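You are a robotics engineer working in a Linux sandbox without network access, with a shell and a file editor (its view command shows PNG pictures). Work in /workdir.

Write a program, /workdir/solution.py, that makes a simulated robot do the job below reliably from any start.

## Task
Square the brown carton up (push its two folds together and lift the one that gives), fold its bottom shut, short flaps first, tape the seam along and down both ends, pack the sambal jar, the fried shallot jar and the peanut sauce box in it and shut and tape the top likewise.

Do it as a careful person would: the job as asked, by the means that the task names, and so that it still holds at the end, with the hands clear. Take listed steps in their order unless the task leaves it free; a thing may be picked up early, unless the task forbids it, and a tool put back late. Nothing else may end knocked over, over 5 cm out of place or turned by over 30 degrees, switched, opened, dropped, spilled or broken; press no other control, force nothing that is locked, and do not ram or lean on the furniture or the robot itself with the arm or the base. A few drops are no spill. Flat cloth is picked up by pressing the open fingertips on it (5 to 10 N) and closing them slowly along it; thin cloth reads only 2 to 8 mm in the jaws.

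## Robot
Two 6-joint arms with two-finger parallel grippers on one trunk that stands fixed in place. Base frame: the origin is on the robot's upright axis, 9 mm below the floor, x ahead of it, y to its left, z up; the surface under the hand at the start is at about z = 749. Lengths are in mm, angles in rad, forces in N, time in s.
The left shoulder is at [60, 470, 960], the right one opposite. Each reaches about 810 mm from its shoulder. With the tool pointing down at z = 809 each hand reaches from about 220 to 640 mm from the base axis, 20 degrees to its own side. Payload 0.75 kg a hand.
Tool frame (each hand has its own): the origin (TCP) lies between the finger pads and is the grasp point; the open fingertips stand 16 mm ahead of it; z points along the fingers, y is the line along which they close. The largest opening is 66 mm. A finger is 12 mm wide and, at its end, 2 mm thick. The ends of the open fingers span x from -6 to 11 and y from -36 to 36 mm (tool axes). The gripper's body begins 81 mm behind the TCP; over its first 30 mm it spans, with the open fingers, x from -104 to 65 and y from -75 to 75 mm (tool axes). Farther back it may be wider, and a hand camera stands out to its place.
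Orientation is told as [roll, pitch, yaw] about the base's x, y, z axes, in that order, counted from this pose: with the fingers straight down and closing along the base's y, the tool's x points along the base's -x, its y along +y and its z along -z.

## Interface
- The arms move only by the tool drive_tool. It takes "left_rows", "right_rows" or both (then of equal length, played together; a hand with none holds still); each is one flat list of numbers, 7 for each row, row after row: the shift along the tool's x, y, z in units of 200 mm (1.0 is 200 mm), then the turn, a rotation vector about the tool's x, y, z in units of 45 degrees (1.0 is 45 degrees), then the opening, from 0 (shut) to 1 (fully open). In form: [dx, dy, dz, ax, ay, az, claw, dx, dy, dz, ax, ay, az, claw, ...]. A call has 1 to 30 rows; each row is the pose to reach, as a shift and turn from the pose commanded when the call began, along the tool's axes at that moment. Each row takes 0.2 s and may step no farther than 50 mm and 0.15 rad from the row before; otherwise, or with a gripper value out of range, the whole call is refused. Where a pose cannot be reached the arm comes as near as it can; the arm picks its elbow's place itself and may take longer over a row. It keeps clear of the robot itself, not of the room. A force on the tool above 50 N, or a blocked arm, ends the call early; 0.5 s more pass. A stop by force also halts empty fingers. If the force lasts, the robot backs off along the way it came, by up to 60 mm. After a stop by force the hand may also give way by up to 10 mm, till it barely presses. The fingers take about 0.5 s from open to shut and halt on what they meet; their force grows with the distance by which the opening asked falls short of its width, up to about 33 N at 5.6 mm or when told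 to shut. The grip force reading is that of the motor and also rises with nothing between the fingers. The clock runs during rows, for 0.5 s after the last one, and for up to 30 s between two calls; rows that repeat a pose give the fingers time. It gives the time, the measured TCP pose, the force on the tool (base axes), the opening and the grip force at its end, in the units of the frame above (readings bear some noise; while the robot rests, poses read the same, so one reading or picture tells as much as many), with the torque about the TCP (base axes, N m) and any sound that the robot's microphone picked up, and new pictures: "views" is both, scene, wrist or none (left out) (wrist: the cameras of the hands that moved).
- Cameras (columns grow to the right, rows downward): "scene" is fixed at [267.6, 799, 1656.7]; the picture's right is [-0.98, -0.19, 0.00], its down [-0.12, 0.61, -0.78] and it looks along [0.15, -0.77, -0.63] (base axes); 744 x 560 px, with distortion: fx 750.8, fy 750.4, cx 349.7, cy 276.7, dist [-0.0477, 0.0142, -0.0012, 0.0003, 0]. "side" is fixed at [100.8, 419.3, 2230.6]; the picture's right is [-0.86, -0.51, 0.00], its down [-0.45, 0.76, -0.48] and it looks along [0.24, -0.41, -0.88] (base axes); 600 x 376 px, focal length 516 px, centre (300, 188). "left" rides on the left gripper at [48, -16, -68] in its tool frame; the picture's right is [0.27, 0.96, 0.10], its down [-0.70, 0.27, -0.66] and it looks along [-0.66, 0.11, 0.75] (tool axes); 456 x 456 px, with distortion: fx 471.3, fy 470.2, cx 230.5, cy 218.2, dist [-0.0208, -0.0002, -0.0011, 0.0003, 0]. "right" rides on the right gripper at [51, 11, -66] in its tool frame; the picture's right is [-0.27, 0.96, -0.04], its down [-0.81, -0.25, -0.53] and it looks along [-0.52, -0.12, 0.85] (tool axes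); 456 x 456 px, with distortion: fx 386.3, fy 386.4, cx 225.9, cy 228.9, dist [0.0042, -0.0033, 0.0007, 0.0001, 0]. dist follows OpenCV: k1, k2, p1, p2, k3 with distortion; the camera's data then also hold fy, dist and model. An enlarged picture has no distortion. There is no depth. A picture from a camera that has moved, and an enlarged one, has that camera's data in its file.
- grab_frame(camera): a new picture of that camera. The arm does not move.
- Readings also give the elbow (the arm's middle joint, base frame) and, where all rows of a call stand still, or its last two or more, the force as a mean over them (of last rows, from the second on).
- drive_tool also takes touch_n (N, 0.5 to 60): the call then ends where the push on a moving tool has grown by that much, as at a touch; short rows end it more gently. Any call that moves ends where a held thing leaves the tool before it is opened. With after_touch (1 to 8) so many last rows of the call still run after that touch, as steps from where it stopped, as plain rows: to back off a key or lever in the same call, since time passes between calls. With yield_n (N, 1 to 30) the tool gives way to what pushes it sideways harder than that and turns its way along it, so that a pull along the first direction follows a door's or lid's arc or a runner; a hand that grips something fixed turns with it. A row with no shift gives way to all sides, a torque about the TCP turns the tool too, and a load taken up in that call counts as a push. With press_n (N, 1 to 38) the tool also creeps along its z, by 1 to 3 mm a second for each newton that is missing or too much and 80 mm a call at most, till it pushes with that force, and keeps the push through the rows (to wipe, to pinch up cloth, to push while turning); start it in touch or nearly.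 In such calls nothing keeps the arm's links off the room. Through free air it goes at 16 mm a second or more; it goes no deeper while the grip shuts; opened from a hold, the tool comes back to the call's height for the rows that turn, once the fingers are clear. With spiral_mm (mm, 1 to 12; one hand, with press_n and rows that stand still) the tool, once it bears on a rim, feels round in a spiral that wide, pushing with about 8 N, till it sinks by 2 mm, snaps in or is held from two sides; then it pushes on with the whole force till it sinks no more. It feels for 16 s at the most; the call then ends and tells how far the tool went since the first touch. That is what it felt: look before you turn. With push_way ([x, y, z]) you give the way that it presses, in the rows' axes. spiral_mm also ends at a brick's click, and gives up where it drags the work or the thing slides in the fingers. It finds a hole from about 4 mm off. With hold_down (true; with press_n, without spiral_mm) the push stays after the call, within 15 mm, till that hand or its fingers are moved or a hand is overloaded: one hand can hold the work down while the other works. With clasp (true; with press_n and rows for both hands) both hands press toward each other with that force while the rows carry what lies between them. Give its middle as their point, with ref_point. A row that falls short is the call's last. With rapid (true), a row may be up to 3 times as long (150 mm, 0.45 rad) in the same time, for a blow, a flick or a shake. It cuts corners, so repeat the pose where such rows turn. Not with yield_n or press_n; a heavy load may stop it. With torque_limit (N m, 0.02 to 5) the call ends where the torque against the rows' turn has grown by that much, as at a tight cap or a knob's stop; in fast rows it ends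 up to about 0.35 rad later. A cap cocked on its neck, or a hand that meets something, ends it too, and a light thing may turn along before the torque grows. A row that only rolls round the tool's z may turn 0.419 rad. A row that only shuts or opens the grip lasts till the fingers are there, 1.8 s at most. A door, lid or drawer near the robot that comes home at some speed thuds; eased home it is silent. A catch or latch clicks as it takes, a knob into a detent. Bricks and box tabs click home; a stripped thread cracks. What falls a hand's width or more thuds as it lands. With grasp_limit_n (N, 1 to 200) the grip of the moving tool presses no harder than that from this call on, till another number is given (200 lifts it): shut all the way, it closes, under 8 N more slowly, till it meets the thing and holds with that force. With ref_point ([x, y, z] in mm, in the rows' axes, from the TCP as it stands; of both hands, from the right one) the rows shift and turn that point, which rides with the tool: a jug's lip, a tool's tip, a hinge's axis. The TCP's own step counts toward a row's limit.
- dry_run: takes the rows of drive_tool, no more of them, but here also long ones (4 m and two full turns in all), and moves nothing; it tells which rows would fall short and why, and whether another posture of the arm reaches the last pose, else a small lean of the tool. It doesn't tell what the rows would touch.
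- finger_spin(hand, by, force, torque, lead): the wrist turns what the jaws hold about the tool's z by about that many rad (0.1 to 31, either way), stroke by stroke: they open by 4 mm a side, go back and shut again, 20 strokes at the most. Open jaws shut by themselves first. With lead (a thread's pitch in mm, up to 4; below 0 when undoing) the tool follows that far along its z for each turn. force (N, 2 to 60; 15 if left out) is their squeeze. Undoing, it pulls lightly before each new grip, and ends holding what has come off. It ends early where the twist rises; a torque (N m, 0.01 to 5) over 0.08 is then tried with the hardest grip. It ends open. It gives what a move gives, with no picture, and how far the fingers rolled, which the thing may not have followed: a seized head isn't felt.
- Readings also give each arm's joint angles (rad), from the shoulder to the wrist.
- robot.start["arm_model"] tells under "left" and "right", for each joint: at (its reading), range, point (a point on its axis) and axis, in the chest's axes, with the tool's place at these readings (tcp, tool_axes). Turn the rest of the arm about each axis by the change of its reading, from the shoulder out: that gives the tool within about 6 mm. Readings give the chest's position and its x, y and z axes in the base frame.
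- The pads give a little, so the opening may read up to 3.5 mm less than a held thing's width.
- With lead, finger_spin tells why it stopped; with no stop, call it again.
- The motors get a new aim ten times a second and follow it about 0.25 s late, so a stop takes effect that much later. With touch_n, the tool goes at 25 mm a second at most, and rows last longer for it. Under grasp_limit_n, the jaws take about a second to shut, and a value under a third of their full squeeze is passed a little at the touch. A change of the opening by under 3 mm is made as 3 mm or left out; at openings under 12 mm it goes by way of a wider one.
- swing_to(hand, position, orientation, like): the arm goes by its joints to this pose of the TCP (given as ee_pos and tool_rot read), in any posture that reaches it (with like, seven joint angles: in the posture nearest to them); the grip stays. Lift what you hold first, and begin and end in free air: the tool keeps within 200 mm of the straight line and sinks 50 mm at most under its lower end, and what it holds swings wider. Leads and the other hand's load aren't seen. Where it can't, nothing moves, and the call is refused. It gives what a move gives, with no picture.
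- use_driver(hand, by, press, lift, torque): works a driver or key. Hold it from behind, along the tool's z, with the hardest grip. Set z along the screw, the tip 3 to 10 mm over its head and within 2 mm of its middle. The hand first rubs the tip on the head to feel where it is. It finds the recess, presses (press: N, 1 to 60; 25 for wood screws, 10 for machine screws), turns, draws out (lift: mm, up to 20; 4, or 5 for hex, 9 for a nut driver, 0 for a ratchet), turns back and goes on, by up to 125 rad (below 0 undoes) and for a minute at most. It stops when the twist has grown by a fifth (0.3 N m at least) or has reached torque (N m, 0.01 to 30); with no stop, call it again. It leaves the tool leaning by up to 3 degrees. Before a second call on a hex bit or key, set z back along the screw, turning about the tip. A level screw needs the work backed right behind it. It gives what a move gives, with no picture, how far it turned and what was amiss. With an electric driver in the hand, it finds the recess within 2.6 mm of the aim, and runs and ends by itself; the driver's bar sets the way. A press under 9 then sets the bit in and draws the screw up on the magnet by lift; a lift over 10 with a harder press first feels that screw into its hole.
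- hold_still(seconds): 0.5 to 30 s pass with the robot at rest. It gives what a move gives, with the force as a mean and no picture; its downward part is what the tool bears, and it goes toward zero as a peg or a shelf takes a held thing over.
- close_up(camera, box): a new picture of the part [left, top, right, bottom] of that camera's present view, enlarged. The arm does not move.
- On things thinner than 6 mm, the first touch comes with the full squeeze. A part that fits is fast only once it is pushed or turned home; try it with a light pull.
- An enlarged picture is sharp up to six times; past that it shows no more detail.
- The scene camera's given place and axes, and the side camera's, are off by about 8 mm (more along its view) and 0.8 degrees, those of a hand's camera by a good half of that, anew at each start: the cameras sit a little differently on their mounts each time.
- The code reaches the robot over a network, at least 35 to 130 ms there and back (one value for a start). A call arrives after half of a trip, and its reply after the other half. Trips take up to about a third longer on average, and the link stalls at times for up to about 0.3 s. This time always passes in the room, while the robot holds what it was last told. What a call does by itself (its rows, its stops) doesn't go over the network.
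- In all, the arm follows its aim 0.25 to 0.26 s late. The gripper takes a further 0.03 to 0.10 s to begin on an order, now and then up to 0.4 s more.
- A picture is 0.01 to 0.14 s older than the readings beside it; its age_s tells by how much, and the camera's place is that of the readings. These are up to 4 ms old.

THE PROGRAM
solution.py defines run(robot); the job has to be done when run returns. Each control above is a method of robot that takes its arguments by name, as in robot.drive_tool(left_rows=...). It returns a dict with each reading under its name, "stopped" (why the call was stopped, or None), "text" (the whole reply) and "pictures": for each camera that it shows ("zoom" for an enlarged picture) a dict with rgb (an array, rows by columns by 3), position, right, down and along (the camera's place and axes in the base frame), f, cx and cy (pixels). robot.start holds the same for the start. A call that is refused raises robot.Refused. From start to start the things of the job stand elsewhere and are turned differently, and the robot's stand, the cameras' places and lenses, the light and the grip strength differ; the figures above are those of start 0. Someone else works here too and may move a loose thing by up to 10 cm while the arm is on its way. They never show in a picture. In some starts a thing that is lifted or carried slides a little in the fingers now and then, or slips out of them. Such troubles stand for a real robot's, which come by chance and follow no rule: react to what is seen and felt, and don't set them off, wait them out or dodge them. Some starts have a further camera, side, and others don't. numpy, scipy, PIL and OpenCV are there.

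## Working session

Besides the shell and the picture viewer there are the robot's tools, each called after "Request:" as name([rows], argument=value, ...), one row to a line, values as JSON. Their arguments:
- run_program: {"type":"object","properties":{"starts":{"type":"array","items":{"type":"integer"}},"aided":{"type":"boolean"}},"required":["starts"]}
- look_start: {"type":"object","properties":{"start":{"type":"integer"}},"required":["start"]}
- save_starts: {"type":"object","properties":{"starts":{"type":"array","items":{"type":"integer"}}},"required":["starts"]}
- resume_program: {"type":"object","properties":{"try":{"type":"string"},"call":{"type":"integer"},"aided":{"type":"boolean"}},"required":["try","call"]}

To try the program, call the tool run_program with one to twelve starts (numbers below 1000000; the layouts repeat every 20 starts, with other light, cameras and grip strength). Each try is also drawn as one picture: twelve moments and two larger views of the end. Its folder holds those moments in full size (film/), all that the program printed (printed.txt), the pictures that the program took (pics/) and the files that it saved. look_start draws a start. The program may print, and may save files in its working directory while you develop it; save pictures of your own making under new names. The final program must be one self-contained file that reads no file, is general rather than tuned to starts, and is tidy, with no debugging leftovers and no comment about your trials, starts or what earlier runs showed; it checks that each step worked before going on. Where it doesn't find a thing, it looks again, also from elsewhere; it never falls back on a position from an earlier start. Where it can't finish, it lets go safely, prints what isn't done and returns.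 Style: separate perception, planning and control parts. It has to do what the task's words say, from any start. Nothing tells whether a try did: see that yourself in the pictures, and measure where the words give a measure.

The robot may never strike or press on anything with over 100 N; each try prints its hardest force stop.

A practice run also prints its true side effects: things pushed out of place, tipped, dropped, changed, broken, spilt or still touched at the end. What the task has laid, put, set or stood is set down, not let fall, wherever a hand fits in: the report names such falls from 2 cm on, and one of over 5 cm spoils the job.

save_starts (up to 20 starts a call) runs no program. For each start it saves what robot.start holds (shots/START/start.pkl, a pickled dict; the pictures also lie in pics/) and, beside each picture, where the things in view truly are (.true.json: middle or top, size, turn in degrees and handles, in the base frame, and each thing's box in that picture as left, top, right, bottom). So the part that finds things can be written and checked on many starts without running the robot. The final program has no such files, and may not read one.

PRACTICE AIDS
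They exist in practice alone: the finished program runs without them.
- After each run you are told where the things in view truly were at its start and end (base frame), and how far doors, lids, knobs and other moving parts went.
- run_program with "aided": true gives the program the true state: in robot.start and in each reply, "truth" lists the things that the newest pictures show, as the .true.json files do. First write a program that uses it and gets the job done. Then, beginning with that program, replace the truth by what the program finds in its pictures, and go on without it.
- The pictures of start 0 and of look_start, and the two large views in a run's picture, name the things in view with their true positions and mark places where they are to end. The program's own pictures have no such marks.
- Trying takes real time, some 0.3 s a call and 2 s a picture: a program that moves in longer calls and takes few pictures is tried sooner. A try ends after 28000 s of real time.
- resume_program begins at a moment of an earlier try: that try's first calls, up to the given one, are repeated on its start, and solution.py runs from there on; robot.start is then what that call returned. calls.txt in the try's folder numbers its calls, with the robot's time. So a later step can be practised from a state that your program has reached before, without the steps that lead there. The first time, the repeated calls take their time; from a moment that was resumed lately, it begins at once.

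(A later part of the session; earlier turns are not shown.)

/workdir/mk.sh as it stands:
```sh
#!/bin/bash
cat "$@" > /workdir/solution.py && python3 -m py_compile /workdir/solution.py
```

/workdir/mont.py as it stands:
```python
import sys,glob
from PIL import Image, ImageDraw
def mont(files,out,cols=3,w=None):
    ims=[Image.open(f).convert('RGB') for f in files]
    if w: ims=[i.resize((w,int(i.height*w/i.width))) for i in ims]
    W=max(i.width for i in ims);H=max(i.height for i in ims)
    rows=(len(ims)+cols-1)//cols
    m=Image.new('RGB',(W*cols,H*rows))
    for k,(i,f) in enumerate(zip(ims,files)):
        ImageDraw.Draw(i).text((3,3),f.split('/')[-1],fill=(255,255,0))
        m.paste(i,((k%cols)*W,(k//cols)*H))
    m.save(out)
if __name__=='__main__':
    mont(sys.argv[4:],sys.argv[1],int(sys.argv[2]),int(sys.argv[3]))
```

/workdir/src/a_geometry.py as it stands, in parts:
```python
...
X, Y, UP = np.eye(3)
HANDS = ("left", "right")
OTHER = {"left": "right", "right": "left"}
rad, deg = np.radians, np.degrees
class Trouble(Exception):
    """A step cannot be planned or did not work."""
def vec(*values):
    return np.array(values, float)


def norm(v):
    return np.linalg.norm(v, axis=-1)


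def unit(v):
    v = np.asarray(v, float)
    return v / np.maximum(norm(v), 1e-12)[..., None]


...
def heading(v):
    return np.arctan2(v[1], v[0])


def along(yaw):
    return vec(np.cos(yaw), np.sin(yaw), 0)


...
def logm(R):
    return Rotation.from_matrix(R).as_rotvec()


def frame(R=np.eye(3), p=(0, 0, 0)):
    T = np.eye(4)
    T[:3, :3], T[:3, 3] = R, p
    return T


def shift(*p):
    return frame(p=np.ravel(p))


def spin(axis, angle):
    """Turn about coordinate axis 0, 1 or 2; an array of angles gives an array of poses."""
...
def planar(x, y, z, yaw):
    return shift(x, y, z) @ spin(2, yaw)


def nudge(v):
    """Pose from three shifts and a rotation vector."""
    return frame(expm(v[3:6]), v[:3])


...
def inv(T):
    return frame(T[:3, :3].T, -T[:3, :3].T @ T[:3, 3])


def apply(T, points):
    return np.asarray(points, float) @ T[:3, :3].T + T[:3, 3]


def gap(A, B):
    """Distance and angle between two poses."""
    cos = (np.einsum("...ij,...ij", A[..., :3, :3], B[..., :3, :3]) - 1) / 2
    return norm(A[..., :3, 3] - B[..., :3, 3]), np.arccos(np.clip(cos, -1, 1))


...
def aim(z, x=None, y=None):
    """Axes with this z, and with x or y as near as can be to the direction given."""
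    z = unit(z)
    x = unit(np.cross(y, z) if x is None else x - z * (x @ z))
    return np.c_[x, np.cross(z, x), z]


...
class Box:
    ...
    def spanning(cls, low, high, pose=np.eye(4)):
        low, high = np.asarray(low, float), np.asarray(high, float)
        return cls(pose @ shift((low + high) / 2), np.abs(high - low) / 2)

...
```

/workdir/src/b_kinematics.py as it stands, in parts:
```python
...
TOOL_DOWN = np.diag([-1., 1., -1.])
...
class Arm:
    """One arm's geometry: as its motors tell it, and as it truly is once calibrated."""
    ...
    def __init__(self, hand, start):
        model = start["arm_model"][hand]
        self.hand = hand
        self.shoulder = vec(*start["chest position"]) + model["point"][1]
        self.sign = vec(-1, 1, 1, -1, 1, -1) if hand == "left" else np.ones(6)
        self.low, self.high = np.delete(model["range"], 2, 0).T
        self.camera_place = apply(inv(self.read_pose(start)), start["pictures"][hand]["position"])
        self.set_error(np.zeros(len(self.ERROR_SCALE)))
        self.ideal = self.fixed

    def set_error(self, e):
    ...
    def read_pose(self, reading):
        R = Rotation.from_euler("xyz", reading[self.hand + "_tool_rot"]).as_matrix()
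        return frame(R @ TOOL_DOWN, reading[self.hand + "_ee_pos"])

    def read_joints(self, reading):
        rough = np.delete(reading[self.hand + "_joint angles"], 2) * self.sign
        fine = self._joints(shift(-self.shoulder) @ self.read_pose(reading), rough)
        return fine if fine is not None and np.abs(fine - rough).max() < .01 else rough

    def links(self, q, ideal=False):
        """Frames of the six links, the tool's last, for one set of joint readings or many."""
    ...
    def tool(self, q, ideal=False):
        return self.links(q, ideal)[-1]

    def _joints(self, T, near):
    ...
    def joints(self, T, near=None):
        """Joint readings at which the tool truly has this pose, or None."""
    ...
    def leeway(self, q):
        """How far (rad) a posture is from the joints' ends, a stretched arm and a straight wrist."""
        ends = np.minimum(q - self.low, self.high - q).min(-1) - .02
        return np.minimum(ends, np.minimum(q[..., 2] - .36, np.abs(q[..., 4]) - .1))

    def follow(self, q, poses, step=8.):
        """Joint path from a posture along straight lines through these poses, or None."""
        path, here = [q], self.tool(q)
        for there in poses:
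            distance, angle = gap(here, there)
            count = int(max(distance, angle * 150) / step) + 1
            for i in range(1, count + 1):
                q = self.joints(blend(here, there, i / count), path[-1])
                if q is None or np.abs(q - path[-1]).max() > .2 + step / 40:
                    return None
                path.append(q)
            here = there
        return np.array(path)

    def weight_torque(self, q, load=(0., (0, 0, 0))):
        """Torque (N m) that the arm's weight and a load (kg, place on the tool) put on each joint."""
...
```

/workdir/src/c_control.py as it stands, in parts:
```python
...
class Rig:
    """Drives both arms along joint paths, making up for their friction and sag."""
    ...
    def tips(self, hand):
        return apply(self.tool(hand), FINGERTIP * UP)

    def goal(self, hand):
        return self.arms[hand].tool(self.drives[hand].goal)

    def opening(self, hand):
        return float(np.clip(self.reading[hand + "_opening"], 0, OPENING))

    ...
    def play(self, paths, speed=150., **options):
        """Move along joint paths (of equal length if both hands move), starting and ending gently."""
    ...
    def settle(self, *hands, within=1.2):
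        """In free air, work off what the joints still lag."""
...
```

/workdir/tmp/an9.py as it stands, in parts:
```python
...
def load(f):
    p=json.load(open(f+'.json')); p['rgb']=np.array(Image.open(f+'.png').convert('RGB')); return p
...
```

```bash
cd /workdir; cat > src/d_vision.py <<'EOF'

# ======================================================================================
# Perception: pictures, edges and model fitting
# ======================================================================================

COLOUR_AXES = np.array([[.33, .33, .33], [1.2, -1.2, 0], [.6, .6, -1.2]], np.float32)


def camera_pose(picture):
    U, _, V = np.linalg.svd(np.c_[picture["right"], picture["down"], picture["along"]])
    return frame(U @ V, picture["position"])


def sample(image, pixels, mode=cv2.INTER_LINEAR):
    """An image's values at pixels given in an array of any shape; zero outside it."""
    flat = np.asarray(pixels, np.float32).reshape(-1, 2)
    grid = np.resize(flat, (len(flat) // 1024 + 1, 1024, 2))
    values = cv2.remap(image, grid, None, mode).reshape((-1,) + image.shape[2:])
    return values[:len(flat)].reshape(np.shape(pixels)[:-1] + image.shape[2:])


class View:
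    """A picture with its camera's lens and pose, and a mask of what the robot leaves clear."""

    def __init__(self, picture, camera, joints=None):
        self.camera, self.joints = camera, joints
        self.rgb = np.ascontiguousarray(picture["rgb"])
        self.focal = vec(picture["f"], picture.get("fy", picture["f"]))
        self.centre = vec(picture["cx"], picture["cy"]) - .5
        self.dist = np.array(picture.get("dist", np.zeros(5)), float)
        self.told = self.pose = camera_pose(picture)
        self.colour = cv2.GaussianBlur(self.rgb.astype(np.float32) @ COLOUR_AXES.T, (0, 0), .6)
        self.set_clear(np.ones(self.rgb.shape[:2], np.uint8))

    def set_clear(self, clear):
        self.room = cv2.distanceTransform(np.pad(clear, 1), cv2.DIST_L2, 3)[1:-1, 1:-1].copy()

    @property
    def eye(self):
        return self.pose[:3, 3]

    def depth(self, points):
        return (points - self.eye) @ self.pose[:3, 2]

    def pixel_size(self, points):
        return np.maximum(self.depth(points), 1) / self.focal[0]

    def project(self, points):
        d = (points - self.eye) @ self.pose[:3, :3]
        x, y = np.moveaxis(d[..., :2] / np.maximum(d[..., 2:], 1), -1, 0)
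        k1, k2, p1, p2, _ = self.dist
        r = x * x + y * y
        near, grow = r < 1, 1 + k1 * np.minimum(r, 1) + k2 * np.minimum(r, 1) ** 2
        return self.centre + self.focal * np.stack([x * grow + near * (2 * p1 * x * y + p2 * (r + 2 * x * x)),
                                                    y * grow + near * (2 * p2 * x * y + p1 * (r + 2 * y * y))], -1)

    def rays(self, pixels):
        flat = (np.reshape(pixels, (-1, 1, 2)) - self.centre) / self.focal
        flat = cv2.undistortPoints(flat, np.eye(3), self.dist).reshape(-1, 2)
        return unit(np.c_[flat, np.ones(len(flat))] @ self.pose[:3, :3].T).reshape(np.shape(pixels)[:-1] + (3,))

    def on_level(self, pixels, z):
        rays = self.rays(pixels)
        return self.eye + rays * (z - self.eye[2]) / np.minimum(rays[..., 2:], -1e-3)

    def shows(self, points, margin=2.):
        return (sample(self.room, self.project(points)) > margin) & (self.depth(points) > 20)

    def outline(self, points, tangents):
        """Pixels of edge points, and unit normals of the edges there."""
        pixels = self.project(points)
        return pixels, unit(self.project(points + tangents) - pixels)[..., ::-1] * [1, -1]

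    def cover(self, mask, centres, radii):
        """Blank in a mask the hull of some spheres."""
        front = self.depth(centres) > 12
        if front.any():
            ring = np.array([self.pose[:3, :3] @ along(a) for a in np.arange(8) * np.pi / 4])
            pixels = self.project(centres[front, None] + radii[front, None, None] * ring).reshape(-1, 2)
            cv2.fillConvexPoly(mask, cv2.convexHull(np.clip(pixels, -8000, 8000).astype(np.int32)), 0)


class Cameras:
    """Takes pictures and gives them their calibrated poses."""

    def __init__(self, rig, start):
        self.rig = rig
        pictures = start["pictures"]
        self.wide = {name: View(pictures[name], name) for name in ("scene", "side") if name in pictures}
        self.fix = {name: np.zeros(6) for name in self.wide}
        self.lens = {h: View(pictures[h], h) for h in HANDS}
        self.on_tool = {h: inv(rig.arms[h].read_pose(start)) @ self.lens[h].told for h in HANDS}

    def mount(self, hand):
        told, error = self.on_tool[hand], self.rig.arms[hand].mount
        return frame(error[:3, :3] @ told[:3, :3], told[:3, 3] + error[:3, 3])

    def place(self, view):
        """Set a view's pose by the calibration as it stands."""
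        if view.camera in HANDS:
            view.pose = self.rig.arms[view.camera].tool(view.joints) @ self.mount(view.camera)
        else:
            view.pose = view.told @ nudge(self.fix[view.camera])
        return view

    def _view(self, picture, camera, margin):
        view = View(picture, camera)
        if camera in HANDS:
            view.joints = self.rig.arms[camera].ideal_joints(view.told @ inv(self.on_tool[camera]),
                                                             self.rig.joints(camera))
        return self.mask_robot(self.place(view), margin)

    def mask_robot(self, view, margin=2.):
        clear = np.ones(view.rgb.shape[:2], np.uint8)
        for hand, arm in self.rig.arms.items():
            frames = arm.links(self.rig.joints(hand))
            parts = arm.parts(self.rig.opening(hand))
            for link, spheres in parts[-2:] if hand == view.camera else parts:
                view.cover(clear, apply(frames[link], spheres[:, :3]), spheres[:, 3] + margin)
        view.set_clear(clear)
        return view

    def take(self, camera, margin=2.):
        return self._view(self.rig.robot.grab_frame(camera=camera)["pictures"][camera], camera, margin)

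    def enlarge(self, camera, point, radius):
        """An enlarged picture of a fixed camera round a point."""
        wide = self.place(self.wide[camera])
        size = vec(*wide.rgb.shape[1::-1])
        half = size / size[1] * np.clip(radius / wide.pixel_size(point), size[1] / 12, size[1] / 2)
        middle = np.clip(wide.project(point), half, size - half)
        box = [int(v) for v in (*(middle - half), *(middle + half))]
        return self._view(self.rig.robot.close_up(camera=camera, box=box)["pictures"]["zoom"], camera, 3.)


def solve(residuals, start, scale, softness, mean=None, rounds=2, trust=.5):
    """Robust least squares with a prior (mean, scale) on the unknowns; gives them and their spread."""
    mean = start if mean is None else mean
    z, eye = (start - mean) / scale, np.eye(len(start))
    for _ in range(rounds):
        r = residuals(mean + z * scale)
        J = np.array([(residuals(mean + (z + 1e-3 * e) * scale) - r) / 1e-3 for e in eye]).T
        step = 0 * z
        for _ in range(12):
            weight = trust / (1 + ((r + J @ step) / softness) ** 2)
            H = J.T @ (J * weight[:, None]) + eye
            step = np.linalg.solve(H, -J.T @ (weight * r) - z)
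        z = z + step
    residuals(mean + z * scale)
    return mean + z * scale, np.sqrt(np.diag(np.linalg.inv(H))) * scale


class Edges:
    """The picture's edges that lie nearest to a model's edge points, within a reach (pixels).

    With innermost, the first strong edge from the model's inside outward is taken instead.
    """

    def __init__(self, view, points, tangents, reach, visible=True, innermost=False, weakest=2.5):
        self.view = view
        pixels, normals = view.outline(points, tangents)
        self.shown = view.shows(points, reach + 1) & visible
        pixels, normals = pixels[self.shown], normals[self.shown]
        offsets = np.arange(-reach - 1, reach + 1.01, .5)
        across = pixels[:, None] + offsets[:, None] * normals[:, None]
        profile = np.mean([sample(view.colour, across + t * normals[:, None, ::-1] * [1, -1], cv2.INTER_CUBIC)
                           for t in (-3, -1.5, 0, 1.5, 3)], 0)
        slope = norm(profile[:, 2:] - profile[:, :-2])
        before, here, after, offsets = slope[:, :-2], slope[:, 1:-1], slope[:, 2:], offsets[2:-2]
        floor = np.maximum(weakest, (.4 if innermost else .15) * here.max(1, keepdims=True))
        peak = (here >= before) & (here > after) & (here > floor)
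        best = (peak if innermost else peak * np.sqrt(here) * np.exp(-2 * (offsets / reach) ** 2)).argmax(1)
        a, b, c = (v[np.arange(len(best)), best] for v in (before, here, after))
        offset = offsets[best] + .25 * (a - c) / np.minimum(a - 2 * b + c, -1e-6)
        found = peak.any(1)
        self.index = np.flatnonzero(self.shown)[found]
        self.normals = normals[found]
        self.pixels = (pixels + normals * offset[:, None])[found]

    def misses(self, points):
        return ((self.view.project(points[self.index]) - self.pixels) * self.normals).sum(1)

    def hits(self, points, within=1.):
        return int((np.abs(self.misses(points)) < within).sum())


class Plan:
    """A level grid of square cells, into which views are redrawn as seen from above."""

    def __init__(self, middle, half, cell):
        self.cell = cell
        xs, ys = (np.arange(-h, h, cell) for h in half)
        self.points = np.stack(np.broadcast_arrays(xs[None], ys[:, None], 0.), -1) + middle

    def draw(self, view, image):
        return sample(image, view.project(self.points))

    def edge_field(self, view, blur):
        """Edge directions (as doubled angles, of length up to one) in the cells."""
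        soften = np.clip(.4 * self.cell / view.pixel_size(self.points.mean((0, 1))), .5, 4)
        colour = np.log(view.rgb.astype(np.float32) + 25) @ COLOUR_AXES.T
        colour = self.draw(view, cv2.GaussianBlur(colour, (0, 0), soften))
        turned = ((cv2.Sobel(colour, -1, 1, 0) + 1j * cv2.Sobel(colour, -1, 0, 1)) ** 2).sum(2) / 16
        size = np.abs(turned) + 1e-9
        shown = cv2.erode(view.shows(self.points).astype(np.uint8), np.ones((3, 3)))
        turned = turned / size * np.clip((np.sqrt(size) - .02) / .08, 0, 1) * shown
        return cv2.GaussianBlur(np.dstack([turned.real, turned.imag]).astype(np.float32), (0, 0), blur / self.cell)

    def match(self, image, pattern, yaws, scales=(1.,)):
        """Best (score, pose, scale) of a pattern: a function of yaw that gives points and their weights."""
        best = (-np.inf, None, None)
        for yaw, scale in itertools.product(yaws, scales):
            points, weights = pattern(yaw)
            cells = np.round(points[:, :2] * scale / self.cell).astype(int)
            half = np.abs(cells).max(0)
            kernel = np.zeros((2 * half[1] + 1, 2 * half[0] + 1, image.shape[2]), np.float32)
            np.add.at(kernel, (cells[:, 1] + half[1], cells[:, 0] + half[0]), weights)
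            score = sum(cv2.filter2D(image[..., c], -1, kernel[..., c], borderType=cv2.BORDER_CONSTANT)
                        for c in range(image.shape[2]))
            row, column = np.unravel_index(score.argmax(), score.shape)
            if score[row, column] / len(points) > best[0]:
                best = (score[row, column] / len(points), planar(*self.points[row, column], yaw), scale)
        return best


def segments(lines, spacing):
    """Points and tangents along straight lines."""
    points, tangents = [], []
    for a, b in np.asarray(lines, float):
        count = max(1, int(norm(b - a) / spacing))
        points.append(a + (b - a) * ((np.arange(count) + .5) / count)[:, None])
        tangents.append(np.tile(unit(b - a), (count, 1)))
    return np.concatenate(points), np.concatenate(tangents)


def edge_pattern(points, tangents):
    def pattern(yaw):
        doubled = 2 * (np.arctan2(tangents[:, 1], tangents[:, 0]) + yaw + np.pi / 2)
        return apply(spin(2, yaw), points), np.c_[np.cos(doubled), np.sin(doubled)]
    return pattern

EOF
cat > src/e_calib.py <<'EOF'

# ======================================================================================
# Perception: the flat carton, and calibration of arms and cameras on it
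# ======================================================================================

class Blank:
    """The flat carton's upper outline. Its frame lies on the table under its middle, with x
    from the short panel's fold to the long panel's."""

    TOP, HALF = 12., vec(170.5, 119.3)

    def __init__(self):
        def short(x, y):
            return x, y, 7.2 + .035 * (x + 170)

        def long(x, y):
            return x, y, self.TOP

        lines = [(short(-170.3, -42), short(-170.3, 42)), (long(170.5, 46), long(170.5, -46))]
        for corners in ([short(-167.2, 46), short(-167.2, 115.3), short(-32.8, 115.3), short(-32.8, 48)],
                        [long(-27.3, 50), long(-27.3, 119.3), long(167.2, 119.3), long(167.2, 50)]):
            mirrored = [(x, -y, z) for x, y, z in corners[::-1]]
            lines += [*itertools.pairwise(corners), *itertools.pairwise(mirrored)]
        self.points, self.tangents = segments(lines, 6)

    def edges(self, view, pose, reach):
        return Edges(view, apply(pose, self.points), self.tangents @ pose[:3, :3].T, reach, innermost=True)

    def agreement(self, view, pose):
        """How many outline points lie on edges of a view, and what share of those shown."""
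        edges = self.edges(view, pose, 2.5)
        hits = edges.hits(apply(pose, self.points))
        return hits, hits / max(1, edges.shown.sum())

    def search(self, view, middle, half, yaws, scales, blur):
        """Pixels of the outline's best match in a view, with the pose that it has there."""
        plan = Plan(middle + self.TOP * UP, half, 4.)
        _, pose, scale = plan.match(plan.edge_field(view, blur), edge_pattern(self.points, self.tangents), yaws, scales)
        pose = shift(-self.TOP * UP) @ pose
        return view.project(apply(pose, self.points * [scale, scale, 1])), pose

    def sight(self, view, pose, doubt):
        """Shift and turn a view until the carton at this pose lies on its edges; tells whether it does."""
        told, points, error = view.pose, apply(pose, self.points), np.zeros(6)

        def moved(v):
            view.pose = told @ nudge(v)
            return view

        for span, blur in ((12, 6), (4, 3.5)):
            pixels, _ = self.search(view, pose[:3, 3], (340, 340), heading(pose[:, 0]) + rad(np.linspace(-span, span, 9)),
                                    (.94, .97, 1., 1.03, 1.06), blur)
            error, _ = solve(lambda v: (moved(v).project(points) - pixels).ravel(), error, doubt, 30,
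                             mean=np.zeros(6), rounds=3, trust=.005)
        for reach in (10, 7, 5, 3):
            edges = self.edges(view, pose, reach)
            error, _ = solve(lambda v: moved(v) and edges.misses(points), error, doubt, reach / 6, mean=np.zeros(6))
        hits, share = self.agreement(view, pose)
        return hits > 70 and share > .6 and np.abs(error / doubt).max() < 4.5


BLANK = Blank()
FIXED_DOUBT = vec(8, 8, 14, .014, .014, .014)
HAND_DOUBT = vec(10, 10, 10, .06, .06, .06)


def find_blank(view, table):
    """Rough pose of the flat carton anywhere before the robot, or None."""
    told = view.pose
    _, pose = BLANK.search(view, vec(450, -150, table), (420, 640), rad(np.arange(0, 360, 3)), (1.,), 5)
    seen = BLANK.sight(view, pose, HAND_DOUBT)
    view.pose = told
    return pose if seen else None


def calibrate(cameras, views, pose, pose_doubt=vec(25, 25, 15, .05)):
    """Fit the errors of both arms and of the fixed cameras, and the flat carton's pose, to views of it.

    Gives that pose and the views that agree with the result.
    """
    arms, fixed = cameras.rig.arms, list(cameras.fix)
    scales = [pose_doubt, *[Arm.ERROR_SCALE] * 2, *[FIXED_DOUBT] * len(fixed)]
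    scale, cuts = np.concatenate(scales), np.cumsum([len(s) for s in scales])[:-1]

    def adopt(unknowns):
        change, *errors = np.split(unknowns, cuts)
        for hand, error in zip(HANDS, errors):
            arms[hand].set_error(error)
        cameras.fix.update(zip(fixed, errors[2:]))
        return pose @ planar(*change)

    def fit(unknowns, found, softness):
        def misses(v):
            points = apply(adopt(v), BLANK.points)
            return np.concatenate([cameras.place(e.view) and e.misses(points) for e in found])
        return solve(misses, unknowns, scale, softness, mean=0 * scale)[0]

    unknowns, good = 0 * scale, []
    for _ in range(3):
        now = adopt(unknowns)
        good = [v for v in views if cameras.place(v) in good or BLANK.sight(v, now, HAND_DOUBT)]
        if not good:
            break
        found = [BLANK.edges(v, now, 3) for v in good]
        for softness in (20, 3, .7):
            unknowns = fit(unknowns, found, softness)
        good = [v for v in views if BLANK.agreement(cameras.place(v), adopt(unknowns))[1] > .5]
        if len(good) == len(views):
            break
    if good:
        unknowns = fit(unknowns, [BLANK.edges(v, adopt(unknowns), 2.5) for v in good], .4)
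    return adopt(unknowns), good

EOF
python3 - <<'EOF'
import re
p='/workdir/src/b_kinematics.py'; s=open(p).read()
s=s.replace('''        rough = np.delete(reading[self.hand + "_joint angles"], 2) * self.sign
        fine = self._joints(shift(-self.shoulder) @ self.read_pose(reading), rough)
        return fine if fine is not None and np.abs(fine - rough).max() < .01 else rough
''','''        return self.ideal_joints(self.read_pose(reading), np.delete(reading[self.hand + "_joint angles"], 2) * self.sign)

    def ideal_joints(self, read_pose, rough):
        """Joint readings refined by the pose reading, which bears less noise."""
        fine = self._joints(shift(-self.shoulder) @ read_pose, rough)
        return fine if fine is not None and np.abs(fine - rough).max() < .012 else rough
''')
open(p,'w').write(s)
EOF
cat > src/g_route.py <<'EOF'

# ======================================================================================
# Planning: clearance and routes through free air
# ======================================================================================

ROOM = [Box.spanning((-400, -700, 0), (182, 700, 838)),          # the robot's own trunk
        Box.spanning((-900, -2000, 0), (-130, 2000, 3000)),
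        Box.spanning((-900, -2000, 1480), (2000, 2000, 3000)),
        Box.spanning((-900, -2000, 0), (2000, -870, 3000)),
        Box.spanning((-900, 870, 0), (2000, 2000, 3000))]


class Space:
    """What one arm has to keep clear of: boxes, and the other arm in a posture."""

    ARM_GAP = 15.

    def __init__(self, rig, hand, boxes, other=None, opening=None, held=None):
        self.arm, drive, rest = rig.arms[hand], rig.drives[hand], rig.drives[OTHER[hand]]
        self.boxes = ROOM + list(boxes)
        self.opening = rig.opening(hand) if opening is None else opening
        self.held = drive.held if held is None else held
        centres, radii = rig.arms[OTHER[hand]].spheres(rest.goal if other is None else other,
                                                       rig.opening(OTHER[hand]), rest.held)
        self.other = centres[0], radii + self.ARM_GAP

    def clearances(self, postures):
        """For each posture, how far each of the arm's spheres is from anything."""
        centres, radii = self.arm.spheres(postures, self.opening, self.held)
        others, sizes = self.other
        square = (centres ** 2).sum(-1)[..., None] - 2 * centres @ others.T + (others ** 2).sum(-1)
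        nearest = (np.sqrt(np.maximum(square, 0)) - sizes).min(-1)
        for box in self.boxes:
            nearest = np.minimum(nearest, box.distance(centres))
        return nearest - radii

    def clearance(self, postures):
        return self.clearances(postures).min()

    def route(self, start, goal, margin=25.):
        """A joint path that keeps the margin, or near its ends as much as they have themselves."""
        ends = np.array([start, goal])
        at_ends = self.clearances(ends)
        places = self.arm.spheres(ends, self.opening, self.held)[0]
        weights = vec(600, 600, 450, 250, 300, 150) + (0 if self.held is None else 100)

        def line(a, b):
            return np.linspace(a, b, int(norm((b - a) * weights) / 22) + 2)

        def free(a, b):
            path = line(a, b)
            for postures in (path[4::8], path):
                if len(postures):
                    centres = self.arm.spheres(postures, self.opening, self.held)[0]
                    need = np.minimum(*(c - 1.5 + .2 * norm(centres - p) for c, p in zip(at_ends, places)))
                    if (self.clearances(postures) < np.minimum(need, margin)).any():
                        return False
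                    if not self.arm.unfolded(postures).all():
                        return False
            return True

        corners = [start, goal] if free(start, goal) else self._search(start, goal, free, weights)
        return np.concatenate([line(a, b) for a, b in itertools.pairwise(corners)])

    def _search(self, start, goal, free, weights):
        """Corners of a free path, from two random trees grown toward each other."""
        random = np.random.default_rng(0)
        spread = vec(.5, .7, .7, .8, .7, .6)
        low = np.maximum(np.minimum(start, goal) - spread, np.maximum(self.arm.low + .05, [-9, -9, .4, -9, -9, -9]))
        high = np.minimum(np.maximum(start, goal) + spread, self.arm.high - .05)
        low[4] = max(low[4], min(.25, start[4], goal[4]))
        trees = [[[start]], [[goal]]]
        for tree in trees:
            pose = self.arm.tool(tree[0][0])
            for away, distance in itertools.product((UP, -pose[:3, 2]), (50, 120)):
                q = self.arm.joints(shift(distance * away) @ pose, tree[0][0])
                if q is not None and free(tree[0][0], q):
                    tree.append(tree[0] + [q])

        def nearest(tree, q):
            return min(tree, key=lambda branch: norm((branch[-1] - q) * weights))

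        for turn in range(2500):
            target = random.uniform(low, high)
            branch = nearest(trees[turn % 2], target)
            q = branch[-1] + (target - branch[-1]) * min(1, random.uniform(40, 300) / norm((target - branch[-1]) * weights))
            if not free(branch[-1], q):
                continue
            trees[turn % 2].append(branch + [q])
            meeting = nearest(trees[1 - turn % 2], q)
            if free(q, meeting[-1]):
                corners = (branch + [q] + meeting[::-1])[::-1 if turn % 2 else 1]
                for _ in range(50):
                    (i, a), (j, b) = (divmod(t, 1) for t in np.sort(random.uniform(0, len(corners) - 1, 2)))
                    i, j = int(i), int(j)
                    a, b = (corners[k] + t * (corners[k + 1] - corners[k]) for k, t in ((i, a), (j, b)))
                    if i < j and free(a, b):
                        corners = corners[:i + 1] + [a, b] + corners[j + 1:]
                return corners
        raise Trouble(f"the {self.arm.hand} arm finds no free way")


def viewpoints(cameras, space, target, distances, count, seed=0, steepest=-.6):
    """Random free postures in which a hand's camera looks at a point from above."""
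    random, arm, found = np.random.default_rng(seed), space.arm, []
    back = inv(cameras.mount(arm.hand))
    for _ in range(60 * count):
        ray = unit(random.normal(size=3))
        if ray[2] > steepest:
            continue
        camera = frame(aim(ray, x=random.normal(size=3)), target - random.uniform(*distances) * ray)
        q = arm.joints(camera @ spin(0, -.1) @ back)
        if q is not None and arm.leeway(q) > .12 and abs(q[3]) < 1.7 and abs(q[5]) < 2.2 \
                and arm.unfolded(q) and space.clearance(q) > 45:
            found.append(q)
            if len(found) == count:
                break
    return np.reshape(found, (-1, 6))


def most_varied(postures, count, first):
    """Some postures that differ most from each other, in an order that keeps the ways short."""
    weights = vec(1.5, 1.5, 1.5, 1, 1.5, .7)
    chosen = list(postures[:1])
    while len(chosen) < min(count, len(postures)):
        chosen.append(max(postures, key=lambda q: norm((np.array(chosen) - q) * weights).min()))
    tour = [first]
    while chosen:
        tour.append(chosen.pop(int(np.argmin(norm(np.array(chosen) - tour[-1])))))
    return tour[1:]

EOF
python3 - <<'EOF'
p='/workdir/src/b_kinematics.py'; s=open(p).read()
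s=s.replace('''    def follow(self''','''    def unfolded(self, q):
        """Whether the hand stays well away from its own arm's base and upper arm."""
        frames = self.links(q)
        hand = frames[5][..., :3, 3] - 60 * frames[5][..., :3, 2]
        column = [self.shoulder - 90 * UP, self.shoulder, (self.shoulder + frames[2][..., :3, 3]) / 2]
        return np.min([norm(hand - point) for point in column], 0) > 175

    def follow(self''')
open(p,'w').write(s)
EOF
cat > src/dev.py <<'EOF'

# ---------------- development helpers ----------------
import pickle, time, sys, os
np.set_printoptions(precision=2, suppress=True, linewidth=200)
class Tap:
    """wraps the robot: counts calls, keeps the truth"""
    def __init__(s,robot,n=0):
        s._r=robot; s.n=n; s.truth={}; s.start=robot.start; s.Refused=robot.Refused; s._note(robot.start)
    def _note(s,r):
        for t in r.get('truth',[]): s.truth[t['name']]=dict(t,n=s.n)
        odd=[l for l in r['text'].split('\n') if not l.startswith(('left_','right_','chest','time','stops so far')) and 'joints allow' not in l and 'times; it has' not in l and l]
        if odd: print('  !!',s.n,odd)
    def __getattr__(s,name):
        f=getattr(s._r,name)
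        def call(**kw):
            s.n+=1; r=f(**kw); s._note(r); return r
        return call
def state(tap,tag='',more=()):
    T=tap.truth; o=f'[{tap.n}] {tag}: '
    for n in ('brown carton',)+tuple(more):
        c=T.get(n)
        if c: o+=f"{n.split()[-1]} {[int(x) for x in c['centre']]} yaw {c['yaw']:.0f} tilt {c.get('tilt')}{'*' if c['n']!=tap.n else ''} "
    for n,t in sorted(T.items(),key=lambda x:x[0].split()[::-1]):
        if 'now' in t: o+=''.join(w[0] for w in n.split()[2:])+f"={t['now']:.0f}{'*' if t['n']!=tap.n else ''} "
    print(o)
def arms(rig,*hs):
    for h in hs or HANDS:
        T=rig.tool(h); G=rig.goal(h); r=rig.reading
        print('     ',h,'tip',rig.tips(h),'err',T[:3,3]-G[:3,3],'rerr',deg(logm(T[:3,:3]@G[:3,:3].T)),'F',r[h+'_wrist_force'],'open',r[h+'_opening'],r[h+'_finger_force'])
def true_blank(T):
    c=T['brown carton']; O=vec(*c['centre'][:2],c['centre'][2]-1.8); yaw=rad(c['yaw'])
    O[2]=np.mean([O[2],c['foot_top_z'][0],c['foot_top_z'][1]-3.6])
    if 'brown carton back wall' in T: yaw=heading(vec(*T['brown carton back wall']['pivot'])-O)
    return planar(*(O+70*along(yaw)),yaw)
def save_view(v,name,points=(),scale=1):
    im=v.rgb[...,::-1].copy(); im[v.room==0]=im[v.room==0]*.7+np.array([60,0,0])
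    if scale!=1: im=cv2.resize(im,None,fx=scale,fy=scale,interpolation=cv2.INTER_CUBIC)
    for P,col in zip(points,((255,0,0),(0,255,0),(0,0,255))):
        for a in (v.project(P)+.5)*scale-.5:
            if np.abs(a).max()<5000: cv2.circle(im,tuple(np.round(a).astype(int)),1,col,-1)
    cv2.imwrite(name+'.png',im)
EOF
cat > exp/e4.py <<'EOF'
def run(robot):
    robot=Tap(robot); rig=Rig(robot); cams=Cameras(rig,robot.start); t0=time.time()
    unknown=[Box.spanning((150,-1200,0),(1500,900,850)),Box.spanning((620,-800,0),(1500,400,1040)),Box.spanning((700,-1200,0),(1500,900,2040))]
    home={h:rig.arms[h].joints(frame(TOOL_DOWN,(300,s*640,1060))) for h,s in zip(HANDS,(1,-1))}
    def go(h,q): rig.play({h:Space(rig,h,unknown).route(rig.drives[h].goal,q)},220)
    for h in HANDS: go(h,home[h]); arms(rig,h)
    views=[cams.take(c) for c in cams.wide]
    poses=[find_blank(v,741) for v in views]; tb=true_blank(robot.truth)
    for p in poses: print('found',None if p is None else (p[:3,3]-tb[:3,3],deg(heading(p[:,0])-heading(tb[:,0]))),time.time()-t0)
    pose=[p for p in poses if p is not None][0]
    views=[cams.enlarge(c,pose[:3,3],260) for c in cams.wide]
    for h in HANDS:
        vp=viewpoints(cams,Space(rig,h,unknown),pose[:3,3],(330,560),60,steepest=-.55); print(h,len(vp),time.time()-t0)
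        for q in most_varied(vp,7,home[h]):
            go(h,q); arms(rig,h); views.append(cams.take(h,6))
        n=robot.n; rig.settle(h); print('settle',robot.n-n); arms(rig,h)
        go(h,home[h])
    print(time.time()-t0)
    pose,good=calibrate(cams,views,pose); print(time.time()-t0,len(good),len(views))
    print('pose',pose[:3,3]-tb[:3,3],deg(heading(pose[:,0])-heading(tb[:,0])))
    for h in HANDS: e=rig.arms[h].error; print(h,deg(e[:6]),e[6:9],deg(e[9:12]),e[12:15],deg(e[15:18]),e[18:20],deg(e[20:]))
    print([(v.camera,*np.round(BLANK.agreement(cams.place(v),pose),2).tolist()) for v in views])
    for i,v in enumerate(views): save_view(v,f'v{i:02}',[apply(pose,BLANK.points)])
EOF
./mk.sh src/a_geometry.py src/b_kinematics.py src/c_control.py src/d_vision.py src/e_calib.py src/g_route.py src/dev.py exp/e4.py
cat > tmp/t1.py <<'EOF'
exec(open('/workdir/solution.py').read())
st=pickle.load(open('/workdir/shots/3/start.pkl','rb'))
class R: start=st
rig=Rig(R); cams=Cameras(rig,st)
for h in HANDS:
    a=rig.arms[h]; q=rig.joints(h); print(a.shoulder,gap(a.tool(q),a.read_pose(st)),a.joints(a.tool(q))-q,a.weight_torque(q),a.spheres(q,66)[0].shape)
for c in ('scene','side','left','right'):
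    v=cams._view(st['pictures'][c],c,2); t=time.time(); p=find_blank(v,741); print(c,p if p is None else p[:3,3],time.time()-t); save_view(v,'/workdir/tmp/v_'+c,[] if p is None else [apply(p,BLANK.points)])
EOF
python3 tmp/t1.py && python3 mont.py tmp/a.png 4 480 tmp/v_*.png
```

```text
[ 60.2 470.  960. ] (np.float64(1.1368683772161603e-13), np.float64(2.1073424255447017e-08)) [ 0. -0. -0. -0.  0.  0.] [ 0.    3.88  3.66  0.   -0.02 -0.  ] (1, 99, 3)
[  60.2 -470.   960. ] (np.float64(2.842170943040401e-14), np.float64(0.0)) [-0. -0.  0. -0.  0. -0.] [ 0.    8.03  3.64 -0.   -0.02 -0.  ] (1, 99, 3)
scene [434. -46. 741.] 0.8298842906951904
side [430. -58. 741.] 0.8845686912536621
left None 0.8671004772186279
right [ 482. -174.  741.] 0.8707842826843262
```

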